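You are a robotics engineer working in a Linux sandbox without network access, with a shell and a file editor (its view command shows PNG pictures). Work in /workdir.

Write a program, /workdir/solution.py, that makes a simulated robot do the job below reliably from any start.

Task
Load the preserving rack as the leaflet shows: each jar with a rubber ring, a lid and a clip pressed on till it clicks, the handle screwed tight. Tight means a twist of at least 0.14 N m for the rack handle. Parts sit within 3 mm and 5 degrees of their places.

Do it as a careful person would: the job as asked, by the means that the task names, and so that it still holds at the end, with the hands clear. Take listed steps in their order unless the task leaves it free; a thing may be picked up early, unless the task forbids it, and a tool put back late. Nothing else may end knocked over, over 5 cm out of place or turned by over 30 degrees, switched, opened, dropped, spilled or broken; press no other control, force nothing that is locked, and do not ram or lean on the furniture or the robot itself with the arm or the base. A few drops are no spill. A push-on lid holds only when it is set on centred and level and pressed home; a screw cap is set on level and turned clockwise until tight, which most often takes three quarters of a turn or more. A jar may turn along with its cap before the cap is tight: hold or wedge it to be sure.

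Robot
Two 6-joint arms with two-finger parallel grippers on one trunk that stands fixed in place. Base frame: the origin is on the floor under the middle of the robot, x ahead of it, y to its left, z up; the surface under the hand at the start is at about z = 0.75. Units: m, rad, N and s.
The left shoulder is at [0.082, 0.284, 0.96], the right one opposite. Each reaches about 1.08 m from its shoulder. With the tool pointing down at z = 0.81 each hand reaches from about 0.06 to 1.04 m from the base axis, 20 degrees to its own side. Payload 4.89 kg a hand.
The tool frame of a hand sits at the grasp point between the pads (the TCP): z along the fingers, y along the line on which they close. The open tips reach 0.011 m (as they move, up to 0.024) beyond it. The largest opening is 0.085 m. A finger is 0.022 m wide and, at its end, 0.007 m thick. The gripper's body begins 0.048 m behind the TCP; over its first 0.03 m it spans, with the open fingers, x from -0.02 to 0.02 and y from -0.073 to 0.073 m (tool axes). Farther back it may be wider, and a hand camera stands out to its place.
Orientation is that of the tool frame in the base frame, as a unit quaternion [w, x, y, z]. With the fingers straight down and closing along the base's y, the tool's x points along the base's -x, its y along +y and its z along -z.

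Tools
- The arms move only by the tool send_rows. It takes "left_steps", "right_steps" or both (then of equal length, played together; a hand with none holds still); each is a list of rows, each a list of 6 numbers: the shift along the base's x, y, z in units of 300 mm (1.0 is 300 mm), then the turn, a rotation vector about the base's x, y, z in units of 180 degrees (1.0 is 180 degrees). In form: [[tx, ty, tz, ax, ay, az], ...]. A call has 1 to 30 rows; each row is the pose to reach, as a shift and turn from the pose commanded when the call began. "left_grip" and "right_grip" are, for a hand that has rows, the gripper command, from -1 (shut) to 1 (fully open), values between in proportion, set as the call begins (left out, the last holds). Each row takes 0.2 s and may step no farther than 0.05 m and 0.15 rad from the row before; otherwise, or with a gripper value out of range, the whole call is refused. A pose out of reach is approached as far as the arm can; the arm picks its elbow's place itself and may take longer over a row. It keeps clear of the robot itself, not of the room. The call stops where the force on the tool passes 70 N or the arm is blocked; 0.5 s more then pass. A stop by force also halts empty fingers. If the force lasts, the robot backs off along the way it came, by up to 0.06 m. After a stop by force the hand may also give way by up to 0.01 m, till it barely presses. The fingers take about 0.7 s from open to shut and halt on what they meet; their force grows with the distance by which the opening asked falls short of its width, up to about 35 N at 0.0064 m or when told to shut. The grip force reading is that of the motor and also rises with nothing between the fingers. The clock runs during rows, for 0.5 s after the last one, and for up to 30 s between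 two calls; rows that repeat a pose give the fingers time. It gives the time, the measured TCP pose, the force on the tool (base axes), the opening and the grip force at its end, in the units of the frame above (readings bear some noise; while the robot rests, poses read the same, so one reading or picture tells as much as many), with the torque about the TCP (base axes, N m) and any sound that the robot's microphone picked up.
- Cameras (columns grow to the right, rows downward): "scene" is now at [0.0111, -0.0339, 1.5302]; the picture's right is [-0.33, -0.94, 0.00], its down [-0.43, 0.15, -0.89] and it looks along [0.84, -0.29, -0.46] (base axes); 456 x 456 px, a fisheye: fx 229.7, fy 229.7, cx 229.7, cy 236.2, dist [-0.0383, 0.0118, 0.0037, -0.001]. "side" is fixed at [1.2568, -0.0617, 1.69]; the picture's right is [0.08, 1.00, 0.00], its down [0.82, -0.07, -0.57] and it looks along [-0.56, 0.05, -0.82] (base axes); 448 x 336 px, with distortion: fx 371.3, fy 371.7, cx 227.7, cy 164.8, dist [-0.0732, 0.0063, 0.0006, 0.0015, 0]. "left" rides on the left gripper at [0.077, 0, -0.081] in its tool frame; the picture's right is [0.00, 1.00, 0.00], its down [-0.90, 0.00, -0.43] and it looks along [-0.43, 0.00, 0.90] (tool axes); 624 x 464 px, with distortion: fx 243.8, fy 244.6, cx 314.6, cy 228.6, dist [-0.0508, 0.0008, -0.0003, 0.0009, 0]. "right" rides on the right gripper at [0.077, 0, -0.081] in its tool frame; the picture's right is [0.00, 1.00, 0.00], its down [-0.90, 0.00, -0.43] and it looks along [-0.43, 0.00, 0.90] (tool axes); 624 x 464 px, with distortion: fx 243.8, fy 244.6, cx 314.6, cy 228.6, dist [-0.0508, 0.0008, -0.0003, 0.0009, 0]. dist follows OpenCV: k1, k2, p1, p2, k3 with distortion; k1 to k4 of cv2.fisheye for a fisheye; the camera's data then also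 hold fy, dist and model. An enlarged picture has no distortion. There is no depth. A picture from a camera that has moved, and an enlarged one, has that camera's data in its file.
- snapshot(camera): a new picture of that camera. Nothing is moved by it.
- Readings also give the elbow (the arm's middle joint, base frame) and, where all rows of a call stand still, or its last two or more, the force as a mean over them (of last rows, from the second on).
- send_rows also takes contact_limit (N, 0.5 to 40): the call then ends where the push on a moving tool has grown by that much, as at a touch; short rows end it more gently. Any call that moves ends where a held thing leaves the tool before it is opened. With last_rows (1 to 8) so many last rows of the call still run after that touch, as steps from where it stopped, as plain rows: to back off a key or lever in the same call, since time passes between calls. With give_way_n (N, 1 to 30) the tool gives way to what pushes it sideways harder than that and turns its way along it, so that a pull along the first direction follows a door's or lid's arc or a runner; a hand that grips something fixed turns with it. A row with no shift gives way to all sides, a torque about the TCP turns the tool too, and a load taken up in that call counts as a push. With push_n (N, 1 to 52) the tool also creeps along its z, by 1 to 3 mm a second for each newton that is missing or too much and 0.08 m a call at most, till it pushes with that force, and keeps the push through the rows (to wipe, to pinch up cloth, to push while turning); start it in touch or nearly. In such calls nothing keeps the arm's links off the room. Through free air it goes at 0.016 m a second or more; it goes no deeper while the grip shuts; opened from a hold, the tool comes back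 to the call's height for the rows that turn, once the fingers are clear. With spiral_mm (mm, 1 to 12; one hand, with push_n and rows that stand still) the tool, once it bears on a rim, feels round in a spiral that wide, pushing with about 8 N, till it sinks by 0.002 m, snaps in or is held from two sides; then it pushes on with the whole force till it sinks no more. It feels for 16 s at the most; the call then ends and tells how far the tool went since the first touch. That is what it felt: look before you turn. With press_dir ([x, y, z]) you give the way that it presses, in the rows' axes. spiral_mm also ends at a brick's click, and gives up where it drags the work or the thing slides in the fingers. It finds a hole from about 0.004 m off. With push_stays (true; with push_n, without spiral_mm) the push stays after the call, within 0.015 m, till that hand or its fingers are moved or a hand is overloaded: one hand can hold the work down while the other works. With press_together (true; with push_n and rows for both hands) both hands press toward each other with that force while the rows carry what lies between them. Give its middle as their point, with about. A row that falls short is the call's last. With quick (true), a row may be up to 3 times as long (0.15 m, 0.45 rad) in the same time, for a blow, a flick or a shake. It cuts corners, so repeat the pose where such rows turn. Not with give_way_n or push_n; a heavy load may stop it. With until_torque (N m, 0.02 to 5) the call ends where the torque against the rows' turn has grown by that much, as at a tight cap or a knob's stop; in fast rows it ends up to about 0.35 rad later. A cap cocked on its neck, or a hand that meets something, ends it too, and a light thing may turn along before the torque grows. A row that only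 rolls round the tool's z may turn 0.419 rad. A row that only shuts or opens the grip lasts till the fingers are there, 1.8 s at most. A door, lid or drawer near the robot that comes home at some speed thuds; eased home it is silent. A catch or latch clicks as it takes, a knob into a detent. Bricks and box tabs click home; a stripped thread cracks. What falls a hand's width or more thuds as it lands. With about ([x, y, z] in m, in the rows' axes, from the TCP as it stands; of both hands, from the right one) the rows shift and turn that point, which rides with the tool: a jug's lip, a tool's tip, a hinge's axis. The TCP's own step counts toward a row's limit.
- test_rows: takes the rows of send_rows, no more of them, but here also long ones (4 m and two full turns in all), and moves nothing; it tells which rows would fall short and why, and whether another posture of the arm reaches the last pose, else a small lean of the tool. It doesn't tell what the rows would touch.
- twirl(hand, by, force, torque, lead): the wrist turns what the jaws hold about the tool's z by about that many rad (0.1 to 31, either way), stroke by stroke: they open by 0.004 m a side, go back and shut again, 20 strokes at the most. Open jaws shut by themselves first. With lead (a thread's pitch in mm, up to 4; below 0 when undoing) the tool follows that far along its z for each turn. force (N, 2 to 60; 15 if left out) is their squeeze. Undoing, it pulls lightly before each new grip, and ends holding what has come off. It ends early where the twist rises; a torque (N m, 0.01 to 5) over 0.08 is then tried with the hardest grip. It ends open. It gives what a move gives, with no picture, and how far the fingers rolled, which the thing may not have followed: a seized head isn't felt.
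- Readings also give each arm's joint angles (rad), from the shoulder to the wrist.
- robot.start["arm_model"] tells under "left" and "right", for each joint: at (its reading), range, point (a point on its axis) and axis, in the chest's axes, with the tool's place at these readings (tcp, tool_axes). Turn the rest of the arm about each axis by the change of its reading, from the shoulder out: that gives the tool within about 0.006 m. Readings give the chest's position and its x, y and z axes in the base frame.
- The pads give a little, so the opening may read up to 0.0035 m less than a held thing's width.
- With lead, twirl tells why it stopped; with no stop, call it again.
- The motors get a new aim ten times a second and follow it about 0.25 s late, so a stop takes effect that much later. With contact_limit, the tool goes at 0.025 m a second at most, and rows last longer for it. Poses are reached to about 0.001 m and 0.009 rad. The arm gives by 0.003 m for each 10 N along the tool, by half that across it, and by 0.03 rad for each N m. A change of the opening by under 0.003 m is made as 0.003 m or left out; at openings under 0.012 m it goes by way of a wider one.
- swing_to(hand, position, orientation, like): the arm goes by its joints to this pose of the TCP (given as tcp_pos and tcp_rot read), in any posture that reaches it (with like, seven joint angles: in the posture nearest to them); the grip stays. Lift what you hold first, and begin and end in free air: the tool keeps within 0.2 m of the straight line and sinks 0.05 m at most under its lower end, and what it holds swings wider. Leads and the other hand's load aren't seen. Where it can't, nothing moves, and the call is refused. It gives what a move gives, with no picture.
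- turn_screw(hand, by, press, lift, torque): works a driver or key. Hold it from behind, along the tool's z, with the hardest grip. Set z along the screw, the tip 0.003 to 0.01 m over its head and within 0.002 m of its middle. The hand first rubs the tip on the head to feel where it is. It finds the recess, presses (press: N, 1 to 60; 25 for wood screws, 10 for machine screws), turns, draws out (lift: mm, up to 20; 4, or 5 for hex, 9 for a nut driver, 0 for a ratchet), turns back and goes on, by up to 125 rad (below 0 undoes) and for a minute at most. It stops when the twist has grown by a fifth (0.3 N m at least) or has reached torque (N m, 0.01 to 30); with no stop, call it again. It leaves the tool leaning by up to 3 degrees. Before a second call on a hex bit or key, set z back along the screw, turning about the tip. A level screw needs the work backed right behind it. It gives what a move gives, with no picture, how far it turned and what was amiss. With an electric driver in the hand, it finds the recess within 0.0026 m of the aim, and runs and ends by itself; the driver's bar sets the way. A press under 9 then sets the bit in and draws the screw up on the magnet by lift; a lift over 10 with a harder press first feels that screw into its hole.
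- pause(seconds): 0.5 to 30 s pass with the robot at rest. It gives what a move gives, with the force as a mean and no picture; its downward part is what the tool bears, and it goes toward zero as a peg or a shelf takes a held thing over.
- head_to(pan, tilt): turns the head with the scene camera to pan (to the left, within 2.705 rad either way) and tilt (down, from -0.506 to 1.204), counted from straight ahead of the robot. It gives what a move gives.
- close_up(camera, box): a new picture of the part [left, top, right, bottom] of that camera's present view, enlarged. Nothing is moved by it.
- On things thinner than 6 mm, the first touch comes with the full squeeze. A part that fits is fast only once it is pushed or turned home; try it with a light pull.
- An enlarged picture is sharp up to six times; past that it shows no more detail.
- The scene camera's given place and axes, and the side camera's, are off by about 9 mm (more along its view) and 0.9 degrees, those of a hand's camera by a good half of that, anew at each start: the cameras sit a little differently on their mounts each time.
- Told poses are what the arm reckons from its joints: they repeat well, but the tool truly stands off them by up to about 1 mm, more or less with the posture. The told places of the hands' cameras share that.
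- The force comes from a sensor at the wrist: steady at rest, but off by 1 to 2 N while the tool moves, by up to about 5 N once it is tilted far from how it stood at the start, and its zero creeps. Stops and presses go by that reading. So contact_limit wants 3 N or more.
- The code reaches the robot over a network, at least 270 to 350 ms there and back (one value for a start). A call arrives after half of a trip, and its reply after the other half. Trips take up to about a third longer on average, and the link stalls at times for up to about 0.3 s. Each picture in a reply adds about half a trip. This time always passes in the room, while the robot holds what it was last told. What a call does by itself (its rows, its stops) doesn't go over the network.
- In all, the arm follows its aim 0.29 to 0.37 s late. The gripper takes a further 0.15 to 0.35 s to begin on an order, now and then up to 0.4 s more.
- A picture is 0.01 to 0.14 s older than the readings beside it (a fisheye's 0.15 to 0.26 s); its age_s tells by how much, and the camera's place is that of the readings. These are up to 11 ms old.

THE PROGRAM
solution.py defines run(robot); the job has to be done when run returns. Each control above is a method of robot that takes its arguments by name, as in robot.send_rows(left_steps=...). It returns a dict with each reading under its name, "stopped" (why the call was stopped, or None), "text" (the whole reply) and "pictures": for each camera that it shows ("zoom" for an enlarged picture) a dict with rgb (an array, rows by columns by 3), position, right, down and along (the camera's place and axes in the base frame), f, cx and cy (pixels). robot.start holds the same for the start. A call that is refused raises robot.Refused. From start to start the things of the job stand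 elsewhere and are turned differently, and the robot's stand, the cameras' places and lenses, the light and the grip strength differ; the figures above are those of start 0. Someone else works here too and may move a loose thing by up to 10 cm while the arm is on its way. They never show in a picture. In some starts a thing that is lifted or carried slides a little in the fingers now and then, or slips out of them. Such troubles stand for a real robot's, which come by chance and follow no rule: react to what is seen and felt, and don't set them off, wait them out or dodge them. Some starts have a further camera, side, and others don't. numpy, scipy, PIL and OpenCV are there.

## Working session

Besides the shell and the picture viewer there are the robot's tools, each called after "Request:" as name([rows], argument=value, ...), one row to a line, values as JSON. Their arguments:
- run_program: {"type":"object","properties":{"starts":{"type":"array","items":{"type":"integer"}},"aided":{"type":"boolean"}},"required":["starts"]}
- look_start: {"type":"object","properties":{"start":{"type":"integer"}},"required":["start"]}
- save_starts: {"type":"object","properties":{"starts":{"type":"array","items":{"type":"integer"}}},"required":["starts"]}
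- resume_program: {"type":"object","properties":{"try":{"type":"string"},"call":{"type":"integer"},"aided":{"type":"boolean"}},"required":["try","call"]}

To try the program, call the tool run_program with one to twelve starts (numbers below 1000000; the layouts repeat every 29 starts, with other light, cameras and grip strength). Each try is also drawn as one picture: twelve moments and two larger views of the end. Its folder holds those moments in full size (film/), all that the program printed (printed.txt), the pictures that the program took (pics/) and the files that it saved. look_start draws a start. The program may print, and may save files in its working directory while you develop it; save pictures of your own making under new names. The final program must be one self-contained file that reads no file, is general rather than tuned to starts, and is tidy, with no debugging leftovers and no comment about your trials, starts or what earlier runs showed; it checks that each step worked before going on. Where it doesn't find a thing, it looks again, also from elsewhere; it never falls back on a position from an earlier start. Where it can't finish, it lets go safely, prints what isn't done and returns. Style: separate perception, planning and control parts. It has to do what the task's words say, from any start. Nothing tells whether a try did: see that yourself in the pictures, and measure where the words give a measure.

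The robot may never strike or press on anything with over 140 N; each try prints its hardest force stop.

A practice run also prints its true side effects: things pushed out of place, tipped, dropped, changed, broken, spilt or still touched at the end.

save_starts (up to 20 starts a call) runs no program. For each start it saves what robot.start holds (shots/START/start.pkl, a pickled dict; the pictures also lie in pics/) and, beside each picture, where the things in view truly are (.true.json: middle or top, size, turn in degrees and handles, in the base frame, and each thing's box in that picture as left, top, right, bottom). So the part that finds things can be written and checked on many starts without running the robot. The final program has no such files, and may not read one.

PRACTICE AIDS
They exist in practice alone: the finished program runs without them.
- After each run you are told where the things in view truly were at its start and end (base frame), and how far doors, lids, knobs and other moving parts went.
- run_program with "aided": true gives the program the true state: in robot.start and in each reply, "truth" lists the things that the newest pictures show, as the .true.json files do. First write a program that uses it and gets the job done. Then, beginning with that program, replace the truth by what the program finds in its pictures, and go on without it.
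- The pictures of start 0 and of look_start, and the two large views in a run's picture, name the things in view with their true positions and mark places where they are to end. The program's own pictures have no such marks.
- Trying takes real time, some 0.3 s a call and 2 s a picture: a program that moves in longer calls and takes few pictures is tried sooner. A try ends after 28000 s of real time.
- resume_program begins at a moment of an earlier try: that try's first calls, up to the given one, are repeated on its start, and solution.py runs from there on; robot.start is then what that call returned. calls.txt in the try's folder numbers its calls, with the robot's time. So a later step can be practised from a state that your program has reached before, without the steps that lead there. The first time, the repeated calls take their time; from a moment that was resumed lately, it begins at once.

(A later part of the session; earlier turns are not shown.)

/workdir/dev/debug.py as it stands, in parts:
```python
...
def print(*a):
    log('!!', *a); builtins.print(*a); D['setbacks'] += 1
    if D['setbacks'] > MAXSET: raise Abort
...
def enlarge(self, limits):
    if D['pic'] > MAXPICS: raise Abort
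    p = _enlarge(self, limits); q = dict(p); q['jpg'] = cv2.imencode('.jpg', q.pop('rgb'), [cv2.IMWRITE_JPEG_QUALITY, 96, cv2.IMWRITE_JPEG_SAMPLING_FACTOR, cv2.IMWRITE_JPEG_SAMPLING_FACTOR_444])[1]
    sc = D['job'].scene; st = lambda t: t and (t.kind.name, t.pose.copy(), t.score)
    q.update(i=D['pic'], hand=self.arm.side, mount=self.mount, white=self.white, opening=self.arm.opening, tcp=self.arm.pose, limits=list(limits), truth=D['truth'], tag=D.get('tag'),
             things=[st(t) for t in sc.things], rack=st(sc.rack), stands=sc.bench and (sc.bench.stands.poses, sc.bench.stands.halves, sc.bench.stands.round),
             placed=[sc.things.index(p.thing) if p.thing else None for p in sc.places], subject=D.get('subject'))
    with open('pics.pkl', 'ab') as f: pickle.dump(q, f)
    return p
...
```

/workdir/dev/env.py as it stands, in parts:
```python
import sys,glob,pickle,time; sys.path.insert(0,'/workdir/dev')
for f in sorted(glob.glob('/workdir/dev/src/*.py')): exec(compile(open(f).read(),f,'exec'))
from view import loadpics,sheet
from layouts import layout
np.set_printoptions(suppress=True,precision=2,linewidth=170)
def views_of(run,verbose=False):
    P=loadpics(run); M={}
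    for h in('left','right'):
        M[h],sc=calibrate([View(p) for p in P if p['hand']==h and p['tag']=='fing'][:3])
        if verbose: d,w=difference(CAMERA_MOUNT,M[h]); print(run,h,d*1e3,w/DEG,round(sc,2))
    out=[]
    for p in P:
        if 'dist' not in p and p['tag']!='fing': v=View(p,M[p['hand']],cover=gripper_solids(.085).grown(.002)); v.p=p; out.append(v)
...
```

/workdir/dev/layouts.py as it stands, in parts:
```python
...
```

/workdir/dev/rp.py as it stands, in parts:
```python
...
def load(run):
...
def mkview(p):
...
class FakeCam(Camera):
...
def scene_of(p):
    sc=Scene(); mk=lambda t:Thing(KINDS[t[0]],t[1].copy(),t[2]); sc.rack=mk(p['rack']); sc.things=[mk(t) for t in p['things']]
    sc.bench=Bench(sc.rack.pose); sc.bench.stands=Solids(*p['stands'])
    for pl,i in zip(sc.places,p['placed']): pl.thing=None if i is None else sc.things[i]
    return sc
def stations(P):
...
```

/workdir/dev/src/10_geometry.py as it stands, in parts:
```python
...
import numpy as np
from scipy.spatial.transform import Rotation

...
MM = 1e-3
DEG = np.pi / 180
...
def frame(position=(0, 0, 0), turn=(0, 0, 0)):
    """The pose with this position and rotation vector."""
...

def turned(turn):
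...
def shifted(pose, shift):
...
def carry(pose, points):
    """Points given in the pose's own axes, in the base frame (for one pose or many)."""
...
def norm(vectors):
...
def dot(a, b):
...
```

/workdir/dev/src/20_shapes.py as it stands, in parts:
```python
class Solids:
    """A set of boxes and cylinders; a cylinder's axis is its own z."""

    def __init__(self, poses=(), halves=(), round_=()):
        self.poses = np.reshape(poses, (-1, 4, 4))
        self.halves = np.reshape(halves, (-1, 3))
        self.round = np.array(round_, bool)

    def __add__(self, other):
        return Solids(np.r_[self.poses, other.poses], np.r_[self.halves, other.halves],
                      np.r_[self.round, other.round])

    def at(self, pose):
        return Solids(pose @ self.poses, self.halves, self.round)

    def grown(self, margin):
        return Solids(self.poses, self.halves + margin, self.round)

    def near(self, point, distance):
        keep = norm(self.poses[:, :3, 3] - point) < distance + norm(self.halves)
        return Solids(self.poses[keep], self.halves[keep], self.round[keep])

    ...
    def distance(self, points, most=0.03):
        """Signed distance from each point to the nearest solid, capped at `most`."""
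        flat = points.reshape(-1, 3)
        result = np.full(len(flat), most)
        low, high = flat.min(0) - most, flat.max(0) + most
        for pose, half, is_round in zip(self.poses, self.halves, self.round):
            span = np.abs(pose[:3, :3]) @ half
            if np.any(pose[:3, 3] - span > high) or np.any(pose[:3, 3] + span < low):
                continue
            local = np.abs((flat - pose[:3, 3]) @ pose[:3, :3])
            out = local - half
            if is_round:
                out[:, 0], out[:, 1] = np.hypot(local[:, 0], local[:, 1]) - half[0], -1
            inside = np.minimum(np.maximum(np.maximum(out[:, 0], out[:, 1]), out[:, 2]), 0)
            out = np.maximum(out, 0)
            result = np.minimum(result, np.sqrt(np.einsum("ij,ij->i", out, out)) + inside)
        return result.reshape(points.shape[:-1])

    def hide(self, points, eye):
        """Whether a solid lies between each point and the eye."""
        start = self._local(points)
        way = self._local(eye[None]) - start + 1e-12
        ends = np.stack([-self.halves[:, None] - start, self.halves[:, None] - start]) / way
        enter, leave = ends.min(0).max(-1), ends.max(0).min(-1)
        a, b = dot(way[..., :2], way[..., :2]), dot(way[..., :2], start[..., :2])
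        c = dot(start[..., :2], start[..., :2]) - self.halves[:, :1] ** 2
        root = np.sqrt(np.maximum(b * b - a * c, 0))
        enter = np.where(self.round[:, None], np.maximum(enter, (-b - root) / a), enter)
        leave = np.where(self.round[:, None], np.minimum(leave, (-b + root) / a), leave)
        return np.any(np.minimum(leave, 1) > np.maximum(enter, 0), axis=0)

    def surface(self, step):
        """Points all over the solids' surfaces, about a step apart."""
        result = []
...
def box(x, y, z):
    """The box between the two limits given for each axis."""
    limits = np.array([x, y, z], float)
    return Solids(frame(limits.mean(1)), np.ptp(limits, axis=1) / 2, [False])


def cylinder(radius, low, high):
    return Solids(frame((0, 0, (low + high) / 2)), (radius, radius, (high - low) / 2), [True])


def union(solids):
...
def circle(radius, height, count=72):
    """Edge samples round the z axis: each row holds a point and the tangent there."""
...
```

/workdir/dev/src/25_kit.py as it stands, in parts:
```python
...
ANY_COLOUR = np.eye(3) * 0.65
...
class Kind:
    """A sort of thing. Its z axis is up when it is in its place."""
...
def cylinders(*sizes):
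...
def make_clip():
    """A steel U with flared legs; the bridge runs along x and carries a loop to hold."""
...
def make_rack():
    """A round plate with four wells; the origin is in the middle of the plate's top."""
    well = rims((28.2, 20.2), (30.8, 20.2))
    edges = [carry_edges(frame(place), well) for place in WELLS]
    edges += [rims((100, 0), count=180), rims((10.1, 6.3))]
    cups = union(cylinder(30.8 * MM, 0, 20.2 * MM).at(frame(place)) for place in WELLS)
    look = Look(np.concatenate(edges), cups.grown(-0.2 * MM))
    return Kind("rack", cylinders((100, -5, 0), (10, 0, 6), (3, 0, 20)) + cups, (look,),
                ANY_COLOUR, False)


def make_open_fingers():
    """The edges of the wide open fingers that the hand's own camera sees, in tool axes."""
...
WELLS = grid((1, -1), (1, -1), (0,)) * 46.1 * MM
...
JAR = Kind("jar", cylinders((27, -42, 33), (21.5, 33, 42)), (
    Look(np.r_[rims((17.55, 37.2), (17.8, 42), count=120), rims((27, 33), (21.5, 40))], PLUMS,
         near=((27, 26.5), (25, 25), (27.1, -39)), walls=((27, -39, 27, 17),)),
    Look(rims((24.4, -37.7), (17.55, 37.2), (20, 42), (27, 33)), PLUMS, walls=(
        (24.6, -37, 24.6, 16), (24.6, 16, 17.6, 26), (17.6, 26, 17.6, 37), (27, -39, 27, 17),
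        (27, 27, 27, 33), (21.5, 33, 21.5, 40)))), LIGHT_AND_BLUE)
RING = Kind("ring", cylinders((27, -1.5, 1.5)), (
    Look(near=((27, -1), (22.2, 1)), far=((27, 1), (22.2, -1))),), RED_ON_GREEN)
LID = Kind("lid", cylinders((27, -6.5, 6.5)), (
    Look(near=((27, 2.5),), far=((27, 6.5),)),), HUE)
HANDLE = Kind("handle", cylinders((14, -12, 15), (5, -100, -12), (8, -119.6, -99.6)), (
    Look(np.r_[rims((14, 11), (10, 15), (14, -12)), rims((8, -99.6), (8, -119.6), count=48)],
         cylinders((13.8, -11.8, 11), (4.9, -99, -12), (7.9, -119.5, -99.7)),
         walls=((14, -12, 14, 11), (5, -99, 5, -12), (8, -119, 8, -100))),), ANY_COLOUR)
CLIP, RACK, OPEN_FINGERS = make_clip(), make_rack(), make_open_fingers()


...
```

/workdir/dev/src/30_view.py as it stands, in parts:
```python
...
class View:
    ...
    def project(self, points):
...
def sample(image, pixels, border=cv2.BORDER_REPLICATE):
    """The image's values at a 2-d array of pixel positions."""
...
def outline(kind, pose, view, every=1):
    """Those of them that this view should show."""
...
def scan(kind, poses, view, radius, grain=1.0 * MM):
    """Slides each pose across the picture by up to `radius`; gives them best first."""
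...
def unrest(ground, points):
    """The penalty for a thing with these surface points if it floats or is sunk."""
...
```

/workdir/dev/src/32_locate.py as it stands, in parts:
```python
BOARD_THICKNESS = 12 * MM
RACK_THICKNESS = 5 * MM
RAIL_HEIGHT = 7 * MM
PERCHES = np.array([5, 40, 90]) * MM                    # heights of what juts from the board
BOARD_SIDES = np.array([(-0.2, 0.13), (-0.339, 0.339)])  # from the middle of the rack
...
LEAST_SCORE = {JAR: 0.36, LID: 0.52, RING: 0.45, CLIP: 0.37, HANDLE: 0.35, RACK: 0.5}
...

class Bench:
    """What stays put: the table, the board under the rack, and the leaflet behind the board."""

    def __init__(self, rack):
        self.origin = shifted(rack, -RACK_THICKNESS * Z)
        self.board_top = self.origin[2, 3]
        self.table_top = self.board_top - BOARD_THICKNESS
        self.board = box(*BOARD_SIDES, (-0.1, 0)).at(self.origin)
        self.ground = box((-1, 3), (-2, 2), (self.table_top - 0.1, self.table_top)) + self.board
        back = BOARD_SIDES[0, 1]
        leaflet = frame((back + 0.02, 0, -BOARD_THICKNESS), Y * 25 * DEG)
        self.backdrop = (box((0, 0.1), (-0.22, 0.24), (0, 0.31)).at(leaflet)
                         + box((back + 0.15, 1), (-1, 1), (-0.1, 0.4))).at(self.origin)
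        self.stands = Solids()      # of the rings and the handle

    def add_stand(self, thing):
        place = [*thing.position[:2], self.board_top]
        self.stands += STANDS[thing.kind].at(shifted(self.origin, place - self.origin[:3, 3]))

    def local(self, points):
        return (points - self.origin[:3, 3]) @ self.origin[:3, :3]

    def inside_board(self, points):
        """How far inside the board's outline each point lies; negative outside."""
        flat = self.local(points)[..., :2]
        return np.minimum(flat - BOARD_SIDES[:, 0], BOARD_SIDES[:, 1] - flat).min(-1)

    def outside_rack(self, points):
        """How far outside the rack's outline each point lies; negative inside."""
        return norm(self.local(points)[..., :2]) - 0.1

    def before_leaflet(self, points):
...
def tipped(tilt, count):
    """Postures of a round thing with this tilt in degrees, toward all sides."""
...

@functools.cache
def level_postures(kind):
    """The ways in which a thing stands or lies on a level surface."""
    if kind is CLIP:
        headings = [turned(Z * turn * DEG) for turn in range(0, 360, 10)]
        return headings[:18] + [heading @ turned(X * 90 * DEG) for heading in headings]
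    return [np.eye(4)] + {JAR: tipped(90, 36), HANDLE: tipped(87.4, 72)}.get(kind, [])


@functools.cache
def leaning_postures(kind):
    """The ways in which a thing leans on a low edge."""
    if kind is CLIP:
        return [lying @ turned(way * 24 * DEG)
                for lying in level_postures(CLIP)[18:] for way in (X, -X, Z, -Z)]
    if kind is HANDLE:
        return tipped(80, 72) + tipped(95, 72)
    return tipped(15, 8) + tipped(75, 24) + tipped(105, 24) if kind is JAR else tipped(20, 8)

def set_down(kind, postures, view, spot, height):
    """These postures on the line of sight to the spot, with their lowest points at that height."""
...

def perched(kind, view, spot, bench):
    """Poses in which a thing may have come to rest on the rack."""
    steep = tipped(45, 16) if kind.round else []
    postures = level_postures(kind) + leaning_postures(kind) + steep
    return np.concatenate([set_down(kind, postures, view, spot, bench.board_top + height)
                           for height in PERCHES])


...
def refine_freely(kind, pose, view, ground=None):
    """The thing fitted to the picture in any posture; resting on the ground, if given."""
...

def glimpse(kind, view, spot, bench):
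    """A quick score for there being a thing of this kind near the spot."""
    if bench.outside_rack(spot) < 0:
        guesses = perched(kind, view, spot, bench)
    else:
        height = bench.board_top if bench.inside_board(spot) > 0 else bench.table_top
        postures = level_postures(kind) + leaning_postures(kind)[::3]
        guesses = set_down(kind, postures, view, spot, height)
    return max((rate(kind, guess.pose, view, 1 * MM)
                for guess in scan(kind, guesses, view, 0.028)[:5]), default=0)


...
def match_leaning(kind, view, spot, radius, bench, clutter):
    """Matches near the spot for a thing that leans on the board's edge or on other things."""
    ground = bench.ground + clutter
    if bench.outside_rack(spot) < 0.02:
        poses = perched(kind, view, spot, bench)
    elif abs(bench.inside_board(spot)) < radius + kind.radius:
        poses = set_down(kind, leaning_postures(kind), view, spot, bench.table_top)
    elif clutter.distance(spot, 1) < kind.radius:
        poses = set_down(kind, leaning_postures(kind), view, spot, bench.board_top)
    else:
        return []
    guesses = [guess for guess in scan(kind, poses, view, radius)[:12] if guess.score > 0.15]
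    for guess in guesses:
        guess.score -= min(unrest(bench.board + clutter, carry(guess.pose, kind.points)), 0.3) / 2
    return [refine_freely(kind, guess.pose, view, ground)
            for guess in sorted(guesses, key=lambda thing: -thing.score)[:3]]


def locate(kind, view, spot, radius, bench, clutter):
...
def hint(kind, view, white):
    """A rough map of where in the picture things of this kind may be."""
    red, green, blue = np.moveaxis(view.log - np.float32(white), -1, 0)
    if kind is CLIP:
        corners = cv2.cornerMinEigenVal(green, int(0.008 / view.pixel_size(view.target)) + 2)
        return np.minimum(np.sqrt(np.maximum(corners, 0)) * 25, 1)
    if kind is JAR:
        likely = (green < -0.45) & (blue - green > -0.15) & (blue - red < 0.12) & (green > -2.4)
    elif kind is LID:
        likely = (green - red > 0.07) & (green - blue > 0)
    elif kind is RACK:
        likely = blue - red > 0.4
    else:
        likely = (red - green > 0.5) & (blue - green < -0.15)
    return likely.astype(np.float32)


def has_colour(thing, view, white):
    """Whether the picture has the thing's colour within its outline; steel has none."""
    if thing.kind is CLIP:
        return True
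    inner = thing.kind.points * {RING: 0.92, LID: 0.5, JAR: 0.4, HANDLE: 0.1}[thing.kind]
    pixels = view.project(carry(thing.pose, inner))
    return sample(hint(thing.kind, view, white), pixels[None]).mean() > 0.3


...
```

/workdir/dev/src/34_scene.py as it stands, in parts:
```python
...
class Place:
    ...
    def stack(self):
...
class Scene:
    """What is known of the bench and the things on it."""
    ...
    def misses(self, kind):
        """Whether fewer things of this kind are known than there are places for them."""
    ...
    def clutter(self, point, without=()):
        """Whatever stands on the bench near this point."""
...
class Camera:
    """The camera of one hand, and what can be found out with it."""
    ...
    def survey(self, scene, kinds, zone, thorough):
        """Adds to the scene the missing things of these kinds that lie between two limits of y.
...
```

View /workdir/dev/a.png

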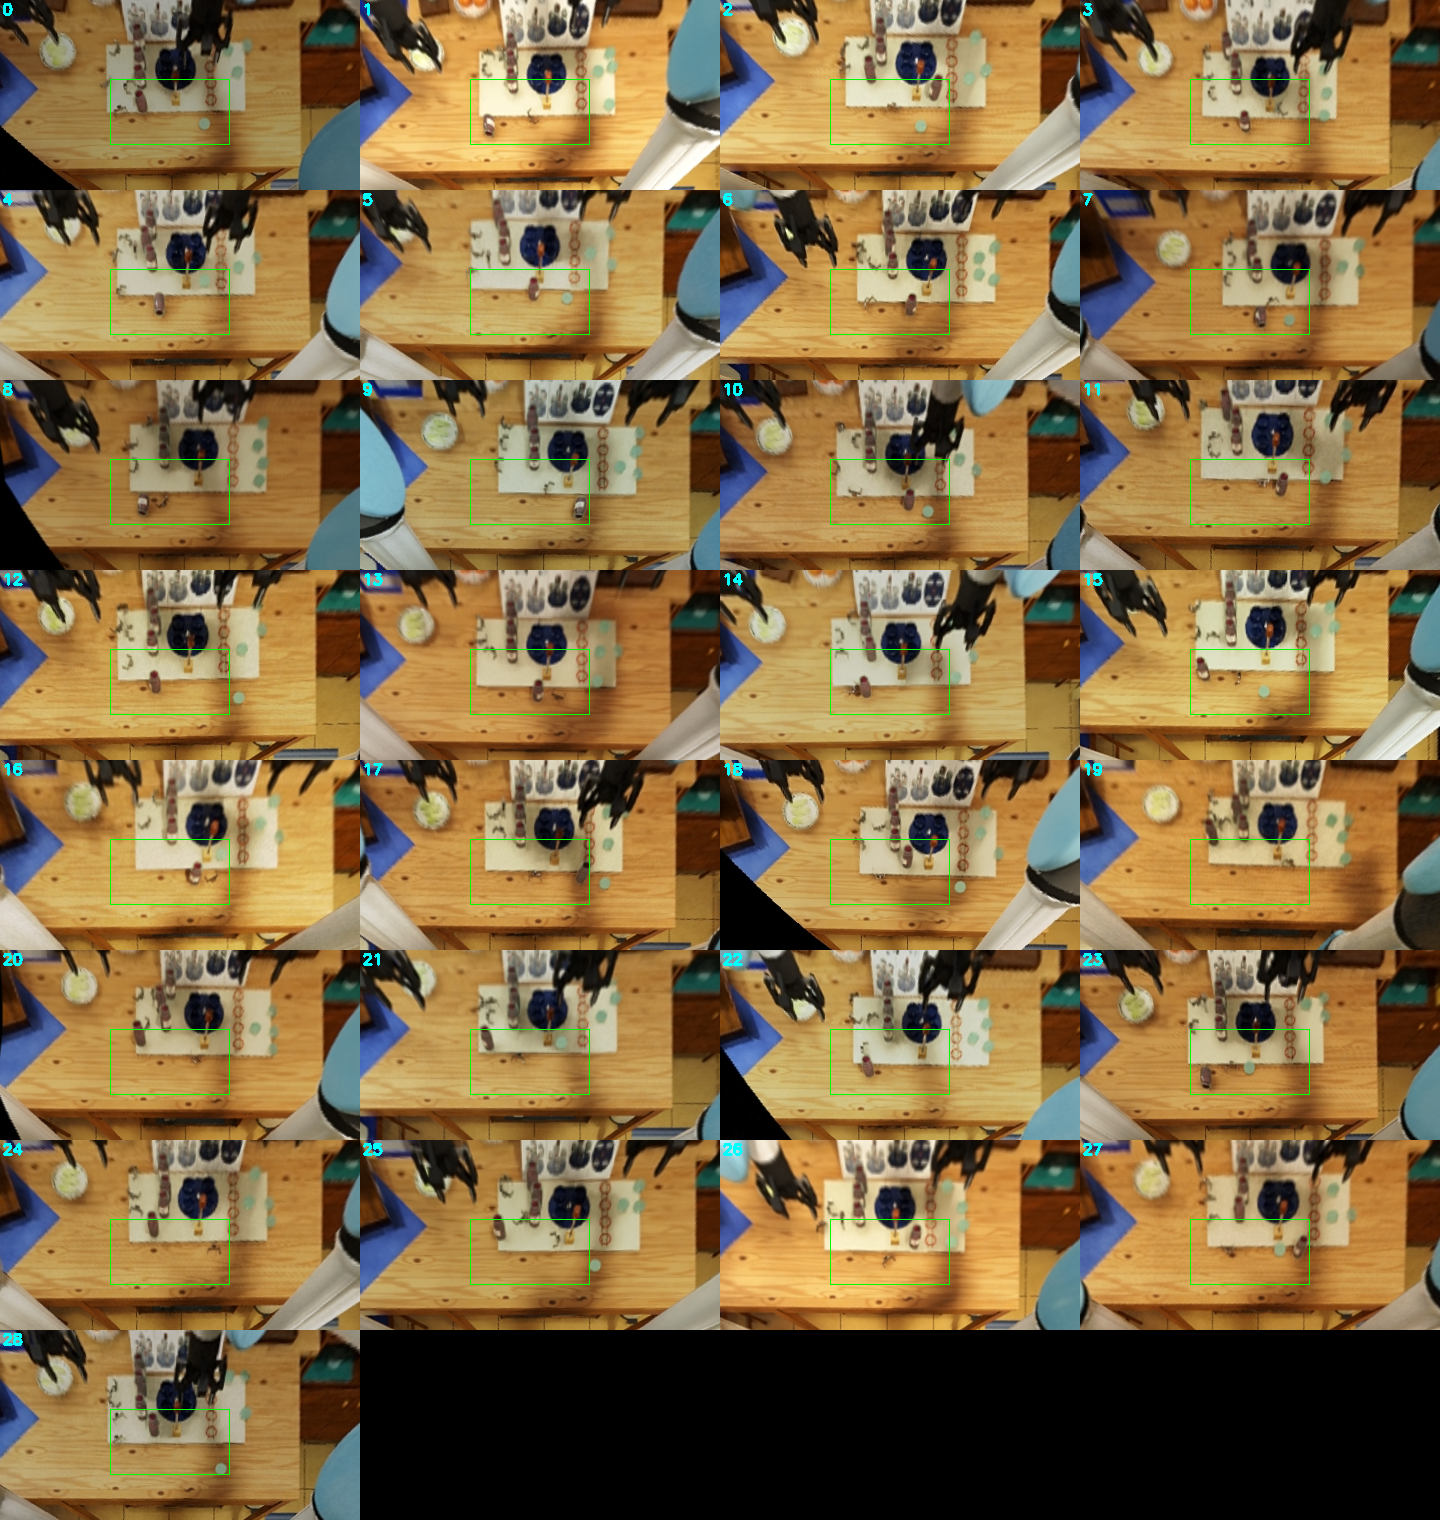

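```bash
cd /workdir/dev; export OMP_NUM_THREADS=1; cat sv.py | head -30; cat > /tmp/t5.py <<'E'
import sys
exec(open('/workdir/dev/rp.py').read())
_real=Camera.is_real
def is_real(s,t,v,sc,former=None):
    r=_real(s,t,v,sc,former)
    if t is not None and t.score>0.28:
        L=v.p['truth']; nm=dict(jar='plum jar',ring='rubber ring',lid='glass lid',clip='spring clip').get(t.kind.name)
        d=min([norm(np.array(x['centre'])-t.position) for x in L if x['name']==nm],default=9) if nm else norm(sc.bench.local(t.position)[:2]-(-.155,0))
        inner=t.kind.points*{RING:.92,LID:.5,JAR:.4,HANDLE:.1,CLIP:1}[t.kind]; px=v.project(carry(t.pose,inner))
        col=np.median(sample(v.log,px[None])[0],0)-s.white; fr=sample(hint(t.kind,v,s.white),px[None]).mean()
        if r!=(d<.01) or t.kind is HANDLE or (r and fr<.6 and t.kind is not CLIP) or (not r and t.score>LEAST_SCORE[t.kind]): print('  ',t.kind.name,'ok' if r else 'rej','TRUE' if d<.01 else 'false',f's{t.score:.2f} fr{fr:.2f}',col,v.p['i'])
    return r
Camera.is_real=is_real
for run in sys.argv[1:]:
    print(run); sc=Scene()
    for g in stations(load(run))[:3]:
        c=FakeCam(g); c.survey(sc,[JAR,HANDLE,RING,LID,CLIP],g[0]['subject'][1],False)
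    print('   found',{k.name:sum(t.kind is k for t in sc.things) for k in (JAR,HANDLE,RING,LID,CLIP) if sc.misses(k)})
E
(python3 /tmp/t5.py 016_start{29,30,31,35,36,37} > /tmp/o1 2>&1 &  python3 /tmp/t5.py 016_start{38,39,40,41,42,43} > /tmp/o2 2>&1; wait); cat /tmp/o1 /tmp/o2
```

```text
"first survey of each run against the layout"
import sys,re,glob,numpy as np
from layouts import layout
N=dict(jar='plum jar',ring='rubber ring',lid='glass lid',clip='spring clip')
def judge(s,found):
    T=[t for t in layout(s%29)]; r0=np.array(min(t['centre'] for t in T if 'rubber' in t['name'])); T.append(dict(name='handle',centre=r0+[0,.17,.112],tilt=0)); o={}; bad=[]; used=set()
    for k,p,tilt,sc in found:
        c=[(np.linalg.norm(np.array(t['centre'])*1e3-p),i) for i,t in enumerate(T) if t['name']==N.get(k,k)]; d,i=min(c)
        if d<12: used.add(i); o.setdefault(k,[]).append(f"{sc:.2f}"+(f"(d{d:.0f},t{tilt:.0f}/{T[i]['tilt']})" if d>3.5 or abs(abs(90-tilt)-abs(90-T[i]['tilt']))>6 else ''))
        else: bad.append(f"FALSE {k}{np.round(p).astype(int).tolist()} t{tilt:.0f} s{sc:.2f} d{d:.0f}")
    bad+=[f"MISS {t['name']}{t['centre']} t{t['tilt']}" for i,t in enumerate(T) if i not in used]
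    print(s,' | '.join(k+' '+' '.join(v) for k,v in o.items()),*['\n     '+b for b in bad])
if __name__=='__main__':
  for r in sorted(glob.glob(f'/workdir/runs/{sys.argv[1]}_start*')):
    txt=open(r+'/log.txt').read().split('MOVE')[0]
    judge(int(r.split('start')[1]),[(m[0],np.array(list(map(float,m[1:4]))),float(m[4]),float(m[5])) for m in re.findall(r'^ +(\w+) \((\S+),(\S+),(\S+)\) t(\d+) s(\S+)',txt,re.M)])
    if len(sys.argv)>2: print(*[l for l in txt.split('\n') if 'survey' in l or 'calib' in l],sep='\n')
016_start29
   handle ok TRUE s0.75 fr0.92 [-0.26 -0.77 -1.32] 11
   lid rej TRUE s0.57 fr1.00 [-0.54 -0.39 -0.53] 18
   found {'clip': 3}
016_start30
   handle ok TRUE s0.68 fr1.00 [-0.34 -0.93 -1.52] 13
   jar ok TRUE s0.42 fr0.51 [-0.43 -0.55 -0.49] 22
   clip rej TRUE s0.45 fr0.81 [-0.28 -0.32 -0.41] 25
   found {}
016_start31
   handle ok TRUE s0.55 fr1.00 [-0.31 -0.92 -1.48] 12
   lid rej TRUE s0.95 fr1.00 [-0.35 -0.17 -0.22] 12
   lid rej TRUE s0.69 fr0.63 [-0.19  0.   -0.  ] 19
   lid rej TRUE s0.83 fr0.29 [-0.2   0.01  0.01] 20
   lid rej TRUE s0.83 fr0.29 [-0.2   0.01  0.01] 20
   lid rej TRUE s0.83 fr0.29 [-0.2   0.01  0.01] 20
   found {'lid': 3, 'clip': 3}
016_start35
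   handle ok TRUE s0.53 fr0.95 [-0.66 -1.4  -2.03] 12
   lid rej TRUE s0.74 fr1.00 [-0.3  -0.12 -0.16] 18
   clip rej TRUE s0.50 fr0.84 [-0.52 -0.62 -0.8 ] 25
   found {'clip': 3}
016_start36
   handle ok TRUE s0.53 fr0.97 [-0.66 -1.37 -1.97] 14
   lid rej TRUE s0.95 fr1.00 [-0.4  -0.22 -0.26] 14
   lid rej TRUE s0.95 fr1.00 [-0.4  -0.22 -0.26] 14
   found {}
016_start37
   handle ok TRUE s0.55 fr1.00 [-0.22 -0.82 -1.42] 14
   clip rej TRUE s0.73 fr0.96 [-0.36 -0.54 -0.64] 15
   clip ok false s0.39 fr0.53 [-0.56 -0.99 -1.51] 23
   jar ok TRUE s0.49 fr0.34 [-0.1  -0.15 -0.07] 25
   found {}
016_start38
   jar rej TRUE s0.42 fr0.04 [0.08 0.07 0.09] 14
   handle ok TRUE s0.49 fr0.86 [-0.38 -1.05 -1.84] 15
   lid rej TRUE s0.72 fr1.00 [-0.3  -0.17 -0.3 ] 21
   found {'jar': 3, 'clip': 3}
016_start39
   jar rej TRUE s0.76 fr0.15 [-0.18 -0.27 -0.28] 8
   handle rej TRUE s0.70 fr0.00 [-0.09 -0.57 -1.16] 14
   lid rej TRUE s0.95 fr1.00 [-0.17 -0.04 -0.11] 14
   lid rej TRUE s0.95 fr1.00 [-0.17 -0.04 -0.11] 14
   found {'jar': 3, 'handle': 0, 'clip': 3}
016_start40
   handle ok TRUE s0.71 fr1.00 [-0.1  -0.64 -1.43] 13
   jar rej false s0.37 fr0.19 [-0.5  -0.64 -0.69] 20
   lid rej TRUE s0.89 fr1.00 [-0.43 -0.28 -0.42] 21
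   found {}
016_start41
   handle ok TRUE s0.71 fr1.00 [-0.2  -0.78 -1.3 ] 13
   found {'clip': 3}
016_start42
   handle ok TRUE s0.70 fr0.40 [-0.09 -0.59 -1.16] 15
   lid rej TRUE s0.74 fr1.00 [-0.44 -0.28 -0.38] 21
   found {}
016_start43
   handle ok TRUE s0.65 fr1.00 [-0.23 -0.78 -1.36] 11
   lid rej TRUE s0.68 fr1.00 [-0.51 -0.31 -0.38] 20
   clip rej TRUE s0.63 fr0.89 [-0.4  -0.47 -0.61] 24
   found {'clip': 3}
```

```bash
cd /workdir/dev; cp -r src src_016; python3 - <<'E'
import re
def sub(f,pairs):
    s=open('src/'+f).read()
    for a,b in pairs:
        assert s.count(a)==1,(f,a,s.count(a)); s=s.replace(a,b)
    open('src/'+f,'w').write(s)
sub('10_geometry.py',[("from scipy.spatial.transform import Rotation","from scipy.sparse.csgraph import dijkstra\nfrom scipy.spatial import KDTree\nfrom scipy.spatial.transform import Rotation")])
sub('20_shapes.py',[
('''    """A set of boxes and cylinders; a cylinder's axis is its own z."""

    def __init__(self, poses=(), halves=(), round_=()):
''','''    """A set of boxes and of cylinders round their own z, which may have a bore."""

    def __init__(self, poses=(), halves=(), bores=()):
'''),
("        self.round = np.array(round_, bool)\n","        self.bores = np.array(bores, float)     # radius; negative if solid, NaN for a box\n        self.round = ~np.isnan(self.bores)\n"),
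("np.r_[self.round, other.round]","np.r_[self.bores, other.bores]"),
("pose @ self.poses, self.halves, self.round","pose @ self.poses, self.halves, self.bores"),
("self.halves + margin, self.round","self.halves + margin, self.bores - margin"),
("self.halves[keep], self.round[keep]","self.halves[keep], self.bores[keep]"),
('''        for pose, half, is_round in zip(self.poses, self.halves, self.round):
            span = np.abs(pose[:3, :3]) @ half
            if np.any(pose[:3, 3] - span > high) or np.any(pose[:3, 3] + span < low):
                continue
''','''        middles, spans = self.poses[:, :3, 3], dot(np.abs(self.poses[:, :3, :3]), self.halves[:, None])
        near = np.all((middles - spans < high) & (middles + spans > low), axis=1)
        for pose, half, bore in zip(self.poses[near], self.halves[near], self.bores[near]):
'''),
('''            if is_round:
                out[:, 0], out[:, 1] = np.hypot(local[:, 0], local[:, 1]) - half[0], -1
''','''            if not np.isnan(bore):
                radial = np.hypot(local[:, 0], local[:, 1])
                out[:, 0], out[:, 1] = np.maximum(radial - half[0], bore - radial), -1
'''),
('''        c = dot(start[..., :2], start[..., :2]) - self.halves[:, :1] ** 2
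        root = np.sqrt(np.maximum(b * b - a * c, 0))
        enter = np.where(self.round[:, None], np.maximum(enter, (-b - root) / a), enter)
        leave = np.where(self.round[:, None], np.minimum(leave, (-b + root) / a), leave)
        return np.any(np.minimum(leave, 1) > np.maximum(enter, 0), axis=0)
''','''        c = dot(start[..., :2], start[..., :2])
        root = np.sqrt(np.maximum(b * b - a * (c - self.halves[:, :1] ** 2), 0))
        enter = np.where(self.round[:, None], np.maximum(enter, (-b - root) / a), enter)
        leave = np.where(self.round[:, None], np.minimum(leave, (-b + root) / a), leave)
        shares = np.stack([np.maximum(enter, 0), np.minimum(leave, 1)])
        in_bore = np.sqrt(np.abs((a * shares + 2 * b) * shares + c)).max(0) < self.bores[:, None]
        return np.any((shares[1] > shares[0]) & ~in_bore, axis=0)
'''),
("np.ptp(limits, axis=1) / 2, [False])","np.ptp(limits, axis=1) / 2, [np.nan])"),
('''def cylinder(radius, low, high):
    return Solids(frame((0, 0, (low + high) / 2)), (radius, radius, (high - low) / 2), [True])''',
'''def cylinder(radius, low, high, bore=-1.0):
    return Solids(frame((0, 0, (low + high) / 2)), (radius, radius, (high - low) / 2), [bore])'''),
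])
sub('25_kit.py',[
("cups = union(cylinder(30.8 * MM, 0, 20.2 * MM).at(frame(place)) for place in WELLS)","cups = union(cylinders((30.8, 0, 20.2, 28.2)).at(frame(place)) for place in WELLS)"),
('RING = Kind("ring", cylinders((27, -1.5, 1.5)), (','RING = Kind("ring", cylinders((27, -1.5, 1.5, 22.2)), ('),
])
s=open('debug.py').read().replace('sc.bench.stands.round','sc.bench.stands.bores'); open('debug.py','w').write(s)
s=open('rp.py').read().replace("sc.bench.stands=Solids(*p['stands'])","a,b,c=p['stands']; sc.bench.stands=Solids(a,b,np.full(len(a),np.nan))"); open('rp.py','w').write(s)
E
cat simplan.py; cat layouts.py | head -20
```

```text
"the job on true layouts with a fake robot: tests planning only"
exec(open('/workdir/dev/env.py').read())
import traceback
def true_scene(s,sc):
    T=layout(s); r0=np.array(min(t['centre'] for t in T if 'rubber' in t['name']))
    rack=np.array([r0[0]+.155,r0[1]+.17,.767]); sc.rack=Thing(RACK,frame(rack),1); b=sc.bench=Bench(sc.rack.pose)
    sc.things.append(Thing(HANDLE,frame((r0[0],rack[1],.882)),1)); b.add_stand(sc.things[-1])
    for t in T:
        k=dict(plum=JAR,rubber=RING,glass=LID,spring=CLIP)[t['name'].split()[0]]; c=np.array(t['centre']); tilt=t['tilt']*DEG
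        pose=frame(c,Z*t['yaw']*DEG)
        if k is LID and tilt>DEG:
            e=1e-3; g=np.array([b.inside_board(c+e*a)-b.inside_board(c) for a in(X,Y,0*Z)]); pose=frame(c,unit(np.cross(g,Z))*tilt)
        elif k is CLIP and t['tilt']>3:
            pose=pose@turned(X*90*DEG)
            if abs(t['tilt']-90)>3:
                c2=[pose@turned(a*d*DEG) for a in(X,Z) for d in range(-30,31,2)]; pose=min(c2,key=lambda p:abs(b.ground.distance(carry(p,k.points)).min()))
        elif k is JAR and t['tilt']>45: pose=pose@turned(X*90*DEG)
        sc.things.append(Thing(k,pose,.7))
        if k is RING: b.add_stand(sc.things[-1])
class Fake:
    class Refused(Exception): pass
    def __init__(s,n): s.start=pickle.load(open(f'/workdir/shots/{n}/start.pkl','rb')); s.r=dict(s.start); s.t=0; s.n=0
    def send_rows(s,**k):
        h='left' if 'left_steps' in k else 'right'; rows=np.array(k[h+'_steps']); assert len(rows)<=30
        P=frame(s.r[h+'_tcp_pos'],Rotation.from_quat(np.roll(s.r[h+'_tcp_rot'],-1)).as_rotvec()); Q=[P]+[nudged(P,r[:3]*.3,r[3:]*np.pi) for r in rows]
        for a,b in zip(Q,Q[1:]):
            d,w=difference(a,b); assert norm(d)<.05 and norm(w)<.15,(d,w)
        an=s.job.arms[h].kinematics.angles(np.array(Q)); assert an[:,2].min()>.1 and np.abs(an[:,5]).max()<3.05,an
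        s.r=dict(s.r); s.r[h+'_tcp_pos']=Q[-1][:3,3]; s.r[h+'_tcp_rot']=np.roll(Rotation.from_matrix(Q[-1][:3,:3]).as_quat(),1); s.r['text']='heard: snap'
        if h+'_grip' in k: s.r[h+'_gripper_width']=max((k[h+'_grip']+1)/2*.085,s.w if k[h+'_grip']==-1 else 0)
        s.t+=len(rows)*.2+.85; s.n+=1; return s.r
    def twirl(s,**k): return dict(s.r,text='torque asked for')
def survey(s,sc,*z):
    if sc.rack is None: true_scene(N,sc); s.robot.all=list(sc.things)
    sc.things=list(s.robot.all)
Camera.calibrate=lambda s:True; Camera.survey=survey; Camera.find_again=Camera.find_held=Camera.find_landmark=lambda *a:True
Camera.find_seated=lambda s,p,sc:Thing(p.kind,sc.seat(p),.8)
_take=Job.take
def take(s,m):
    m.arm.robot.w=m.grip.width; OUT.append(f"{m.thing.kind.name[0].upper()}{m.arm.side[0]}{GRIPS[m.thing.kind].index(m.grip)}t{angle(m.tool[:3,2],-Z)/DEG:.0f}"); _take(s,m)
Job.take=take
_lu=Job.line_up
def lu(s,arm,goal):
    r=_lu(s,arm,goal); OUT[-1]+=f">{'' if goal.place else 'A' if goal.costs[0]<8 else 'LAY'}{angle(r[:3,2],-Z)/DEG:.0f}"; return r
Job.line_up=lu
_fw=Job.feel_way
Job.feel_way=lambda s,arm,tool,away,length,beyond:_fw(s,arm,tool,away,length,0)
if __name__=='__main__':
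  for N in map(int,sys.argv[1:]):
    f=Fake(N); f.job=Job(f); OUT=[]; t0=time.process_time()
    try: f.job.do(); f.job.finish()
    except Exception: traceback.print_exc(limit=-4)
    print(N,' '.join(OUT),f'T{f.t:.0f} n{f.n} cpu{time.process_time()-t0:.0f}',flush=True)
import json,glob,pickle,numpy as np
def layout(s):
    T=[]
    for f in glob.glob(f'/workdir/shots/{s}/pics/*.true.json'):
        d=json.load(open(f)); d=d['things'] if isinstance(d,dict) else d
        for t in d:
            if not any(np.allclose(t['centre'],u['centre']) for u in T): T.append(t)
    return T
if __name__=='__main__':
  for s in range(29):
    T=layout(s)
    r0=min([t['centre'] for t in T if 'rubber' in t['name']])
    o=f"{s} r0 {r0[0]*100:.1f},{r0[1]*100:.0f}"
    for k in('jar','lid','clip'):
        o+=' |'+k[0].upper()+' '+' '.join(f"{t['centre'][0]*100:.0f},{t['centre'][1]*100:.0f}"+(f"(t{t['tilt']:.0f},y{t['yaw']:.0f})" if (k=='clip' and abs(t['tilt']-90)>3) or (k!='clip' and t['tilt']>3) else '') for t in sorted(T,key=lambda t:t['centre']) if k in t['name'])
    print(o)
```

```bash
cd /workdir/dev; cat > ed.py <<'E'
def sub(f,pairs):
    s=open('/workdir/dev/src/'+f).read()
    for a,b in pairs:
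        assert s.count(a)==1,(f,a,s.count(a)); s=s.replace(a,b)
    open('/workdir/dev/src/'+f,'w').write(s)
def block(f,start,end,new):
    s=open('/workdir/dev/src/'+f).read(); i=s.index(start); j=s.index(end,i+1) if end else len(s)
    assert s.count(start)==1,(f,start); open('/workdir/dev/src/'+f,'w').write(s[:i]+new+s[j:])
E
python3 - <<'E'
from ed import *
sub('25_kit.py',[
('''    return Kind("rack", cylinders((100, -5, 0), (10, 0, 6), (3, 0, 20)) + cups, (look,),
                ANY_COLOUR, False)''','''    return Kind("rack", cylinders((10, 0, 6), (3, 0, 20)) + cups, (look,), ANY_COLOUR, False)'''),
('CLIP, RACK, OPEN_FINGERS = make_clip(), make_rack(), make_open_fingers()','CLIP, RACK, OPEN_FINGERS = make_clip(), make_rack(), make_open_fingers()\nPARTS = JAR, HANDLE, RING, LID, CLIP'),
])
block('32_locate.py','class Bench:','    def add_stand','''class Bench:
    """The table, the board with the rack's plate on it, and the leaflet behind the board."""

    def __init__(self, rack):
        self.origin = shifted(rack, -RACK_THICKNESS * Z)
        self.board_top = self.origin[2, 3]
        self.table_top = self.board_top - BOARD_THICKNESS
        self.table = box((-1, 3), (-2, 2), (self.table_top - 0.1, self.table_top))
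        self.stands = Solids()      # of the rings and the handle
        back = BOARD_SIDES[0, 1]
        leaflet = frame((back + 0.02, 0, -BOARD_THICKNESS), Y * 25 * DEG)
        self.backdrop = (box((0, 0.1), (-0.22, 0.24), (0, 0.31)).at(leaflet)
                         + box((back + 0.15, back + 0.25), (-1, 1), (0, 0.4))).at(self.origin)

    @property
    def board(self):
        plate = cylinder(RACK_RADIUS, -0.1, RACK_THICKNESS)
        return (box(*BOARD_SIDES, (-0.1, 0)) + plate).at(self.origin)

    @property
    def ground(self):
        return self.table + self.board

''')
sub('32_locate.py',[
('RACK_THICKNESS = 5 * MM\n','RACK_THICKNESS = 5 * MM\nRACK_RADIUS = 0.1\n'),
('PERCHES = np.array([5, 40, 90]) * MM                    # heights of what juts from the board','PERCHES = np.array([5, 30, 55, 80, 95]) * MM            # heights of what juts from the board'),
('[..., :2]) - 0.1\n','[..., :2]) - RACK_RADIUS\n'),
('''def perched(kind, view, spot, bench):
    """Poses in which a thing may have come to rest on the rack."""
    steep = tipped(45, 16) if kind.round else []
    postures = level_postures(kind) + leaning_postures(kind) + steep
    return np.concatenate([set_down(kind, postures, view, spot, bench.board_top + height)
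                           for height in PERCHES])
''','''@functools.cache
def any_postures(kind):
    """The ways in which a thing may be caught among others."""
    postures = level_postures(kind) + leaning_postures(kind)
    if kind in (RING, LID):
        return postures + tipped(36, 12) + tipped(54, 16) + tipped(72, 20) + tipped(90, 20)
    if kind is CLIP:
        return postures + [upright @ turned(way * 35 * DEG)
                           for upright in postures[:18:2] for way in (X, -X, Y, -Y)]
    return postures + tipped(30, 16) + tipped(45, 24) + tipped(60, 32)


def perched(kind, view, spot, bench, heights=PERCHES):
    """Poses on the line of sight to the spot in which a thing may rest on or against the rack."""
    poses = np.concatenate([set_down(kind, any_postures(kind), view, spot, bench.board_top + height)
                            for height in heights])
    return poses[bench.outside_rack(poses[:, :3, 3]) < 0.6 * kind.radius]
'''),
('''    if bench.outside_rack(spot) < 0:
        guesses = perched(kind, view, spot, bench)
    else:
        height = bench.board_top if bench.inside_board(spot) > 0 else bench.table_top
        postures = level_postures(kind) + leaning_postures(kind)[::3]
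        guesses = set_down(kind, postures, view, spot, height)
''','''    height = bench.board_top if bench.inside_board(spot) > 0 else bench.table_top
    guesses = set_down(kind, level_postures(kind) + leaning_postures(kind)[::3], view, spot, height)
    if on_rack:
        guesses = np.r_[guesses, perched(kind, view, spot, bench, PERCHES[::3])]
'''),
('def glimpse(kind, view, spot, bench):','def glimpse(kind, view, spot, bench, on_rack):'),
('''    ground = bench.ground + clutter
    if bench.outside_rack(spot) < 0.02:
        poses = perched(kind, view, spot, bench)
    elif abs(bench.inside_board(spot)) < radius + kind.radius:
        poses = set_down(kind, leaning_postures(kind), view, spot, bench.table_top)
    elif clutter.distance(spot, 1) < kind.radius:
        poses = set_down(kind, leaning_postures(kind), view, spot, bench.board_top)
    else:
        return []
    guesses = [guess for guess in scan(kind, poses, view, radius)[:12] if guess.score > 0.15]
    for guess in guesses:
        guess.score -= min(unrest(bench.board + clutter, carry(guess.pose, kind.points)), 0.3) / 2
    return [refine_freely(kind, guess.pose, view, ground)
            for guess in sorted(guesses, key=lambda thing: -thing.score)[:3]]
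''','''    poses = perched(kind, view, spot, bench)
    if abs(bench.inside_board(spot)) < radius + kind.radius:
        poses = np.r_[poses, set_down(kind, leaning_postures(kind), view, spot, bench.table_top)]
    if not len(poses) and clutter.distance(spot, 1) < kind.radius:
        height = bench.board_top if bench.inside_board(spot) > 0 else bench.table_top
        poses = set_down(kind, any_postures(kind), view, spot, height)
    if not len(poses):
        return []
    guesses = [guess for guess in scan(kind, poses, view, radius)[:12] if guess.score > 0.15]
    for guess in guesses:
        guess.score -= min(unrest(bench.board + clutter, carry(guess.pose, kind.points)), 0.3) / 2
    return [refine_freely(kind, guess.pose, view, bench.ground + clutter)
            for guess in sorted(guesses, key=lambda thing: -thing.score)[:4]]
'''),
('''    else:
        likely = (red - green > 0.5) & (blue - green < -0.15)
''','''    else:
        likely = (red - green > (0.6 if kind is RING else 0.42)) & (blue - green < -0.15)
'''),
('''    """Whether the picture has the thing's colour within its outline; steel has none."""
    if thing.kind is CLIP:
''','''    """Whether the picture has the thing's colour within its outline.

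    Steel has none, and a very good match is believed in spite of glare."""
    if thing.kind is CLIP or thing.score > LEAST_SCORE[thing.kind] + 0.22:
'''),
])
E
cat > /tmp/t6.py <<'E'
exec(open('/workdir/dev/rp.py').read())
for run,ids in (('016_start30',(58,76,77,93)),('016_start31',(40,59,67)),('016_start43',(78,)),('016_start40',(64,)),('016_start39',()),):
    P={p['i']:p for p in load(run)}
    for i in ids:
        p=P[i]; v=mkview(p); T=[t for t in p['truth'] if 'rubber' in t['name']]; t=min(T,key=lambda t:norm(v.project(np.array(t['centre']))-v.size/2))
        px=v.project(np.array(t['centre'])+circle(.0246,0,24)[:,:3]); c=sample(v.log,px[None])[0]-p['white']
        print(run,i,t['tilt'],np.percentile(c[:,0]-c[:,1],[25,50,75]),np.percentile(c[:,2]-c[:,1],[25,50,75]))
E
python3 /tmp/t6.py
```

```text
016_start30 58 0 [1.04 1.1  1.14] [-0.71 -0.69 -0.67]
016_start30 76 14 [0.77 0.82 1.06] [-0.66 -0.62 -0.59]
016_start30 77 12 [0.92 0.94 0.96] [-0.74 -0.69 -0.64]
016_start30 93 12 [0.92 0.99 1.03] [-0.7  -0.68 -0.67]
016_start31 40 0 [1.09 1.12 1.16] [-0.62 -0.57 -0.5 ]
016_start31 59 14 [1.05 1.1  1.22] [-0.66 -0.6  -0.44]
016_start31 67 6 [0.9  0.92 0.95] [-0.7  -0.65 -0.63]
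016_start43 78 6 [0.94 0.99 1.07] [-0.56 -0.54 -0.52]
016_start40 64 0 [0.79 0.85 0.95] [-0.77 -0.74 -0.73]
```

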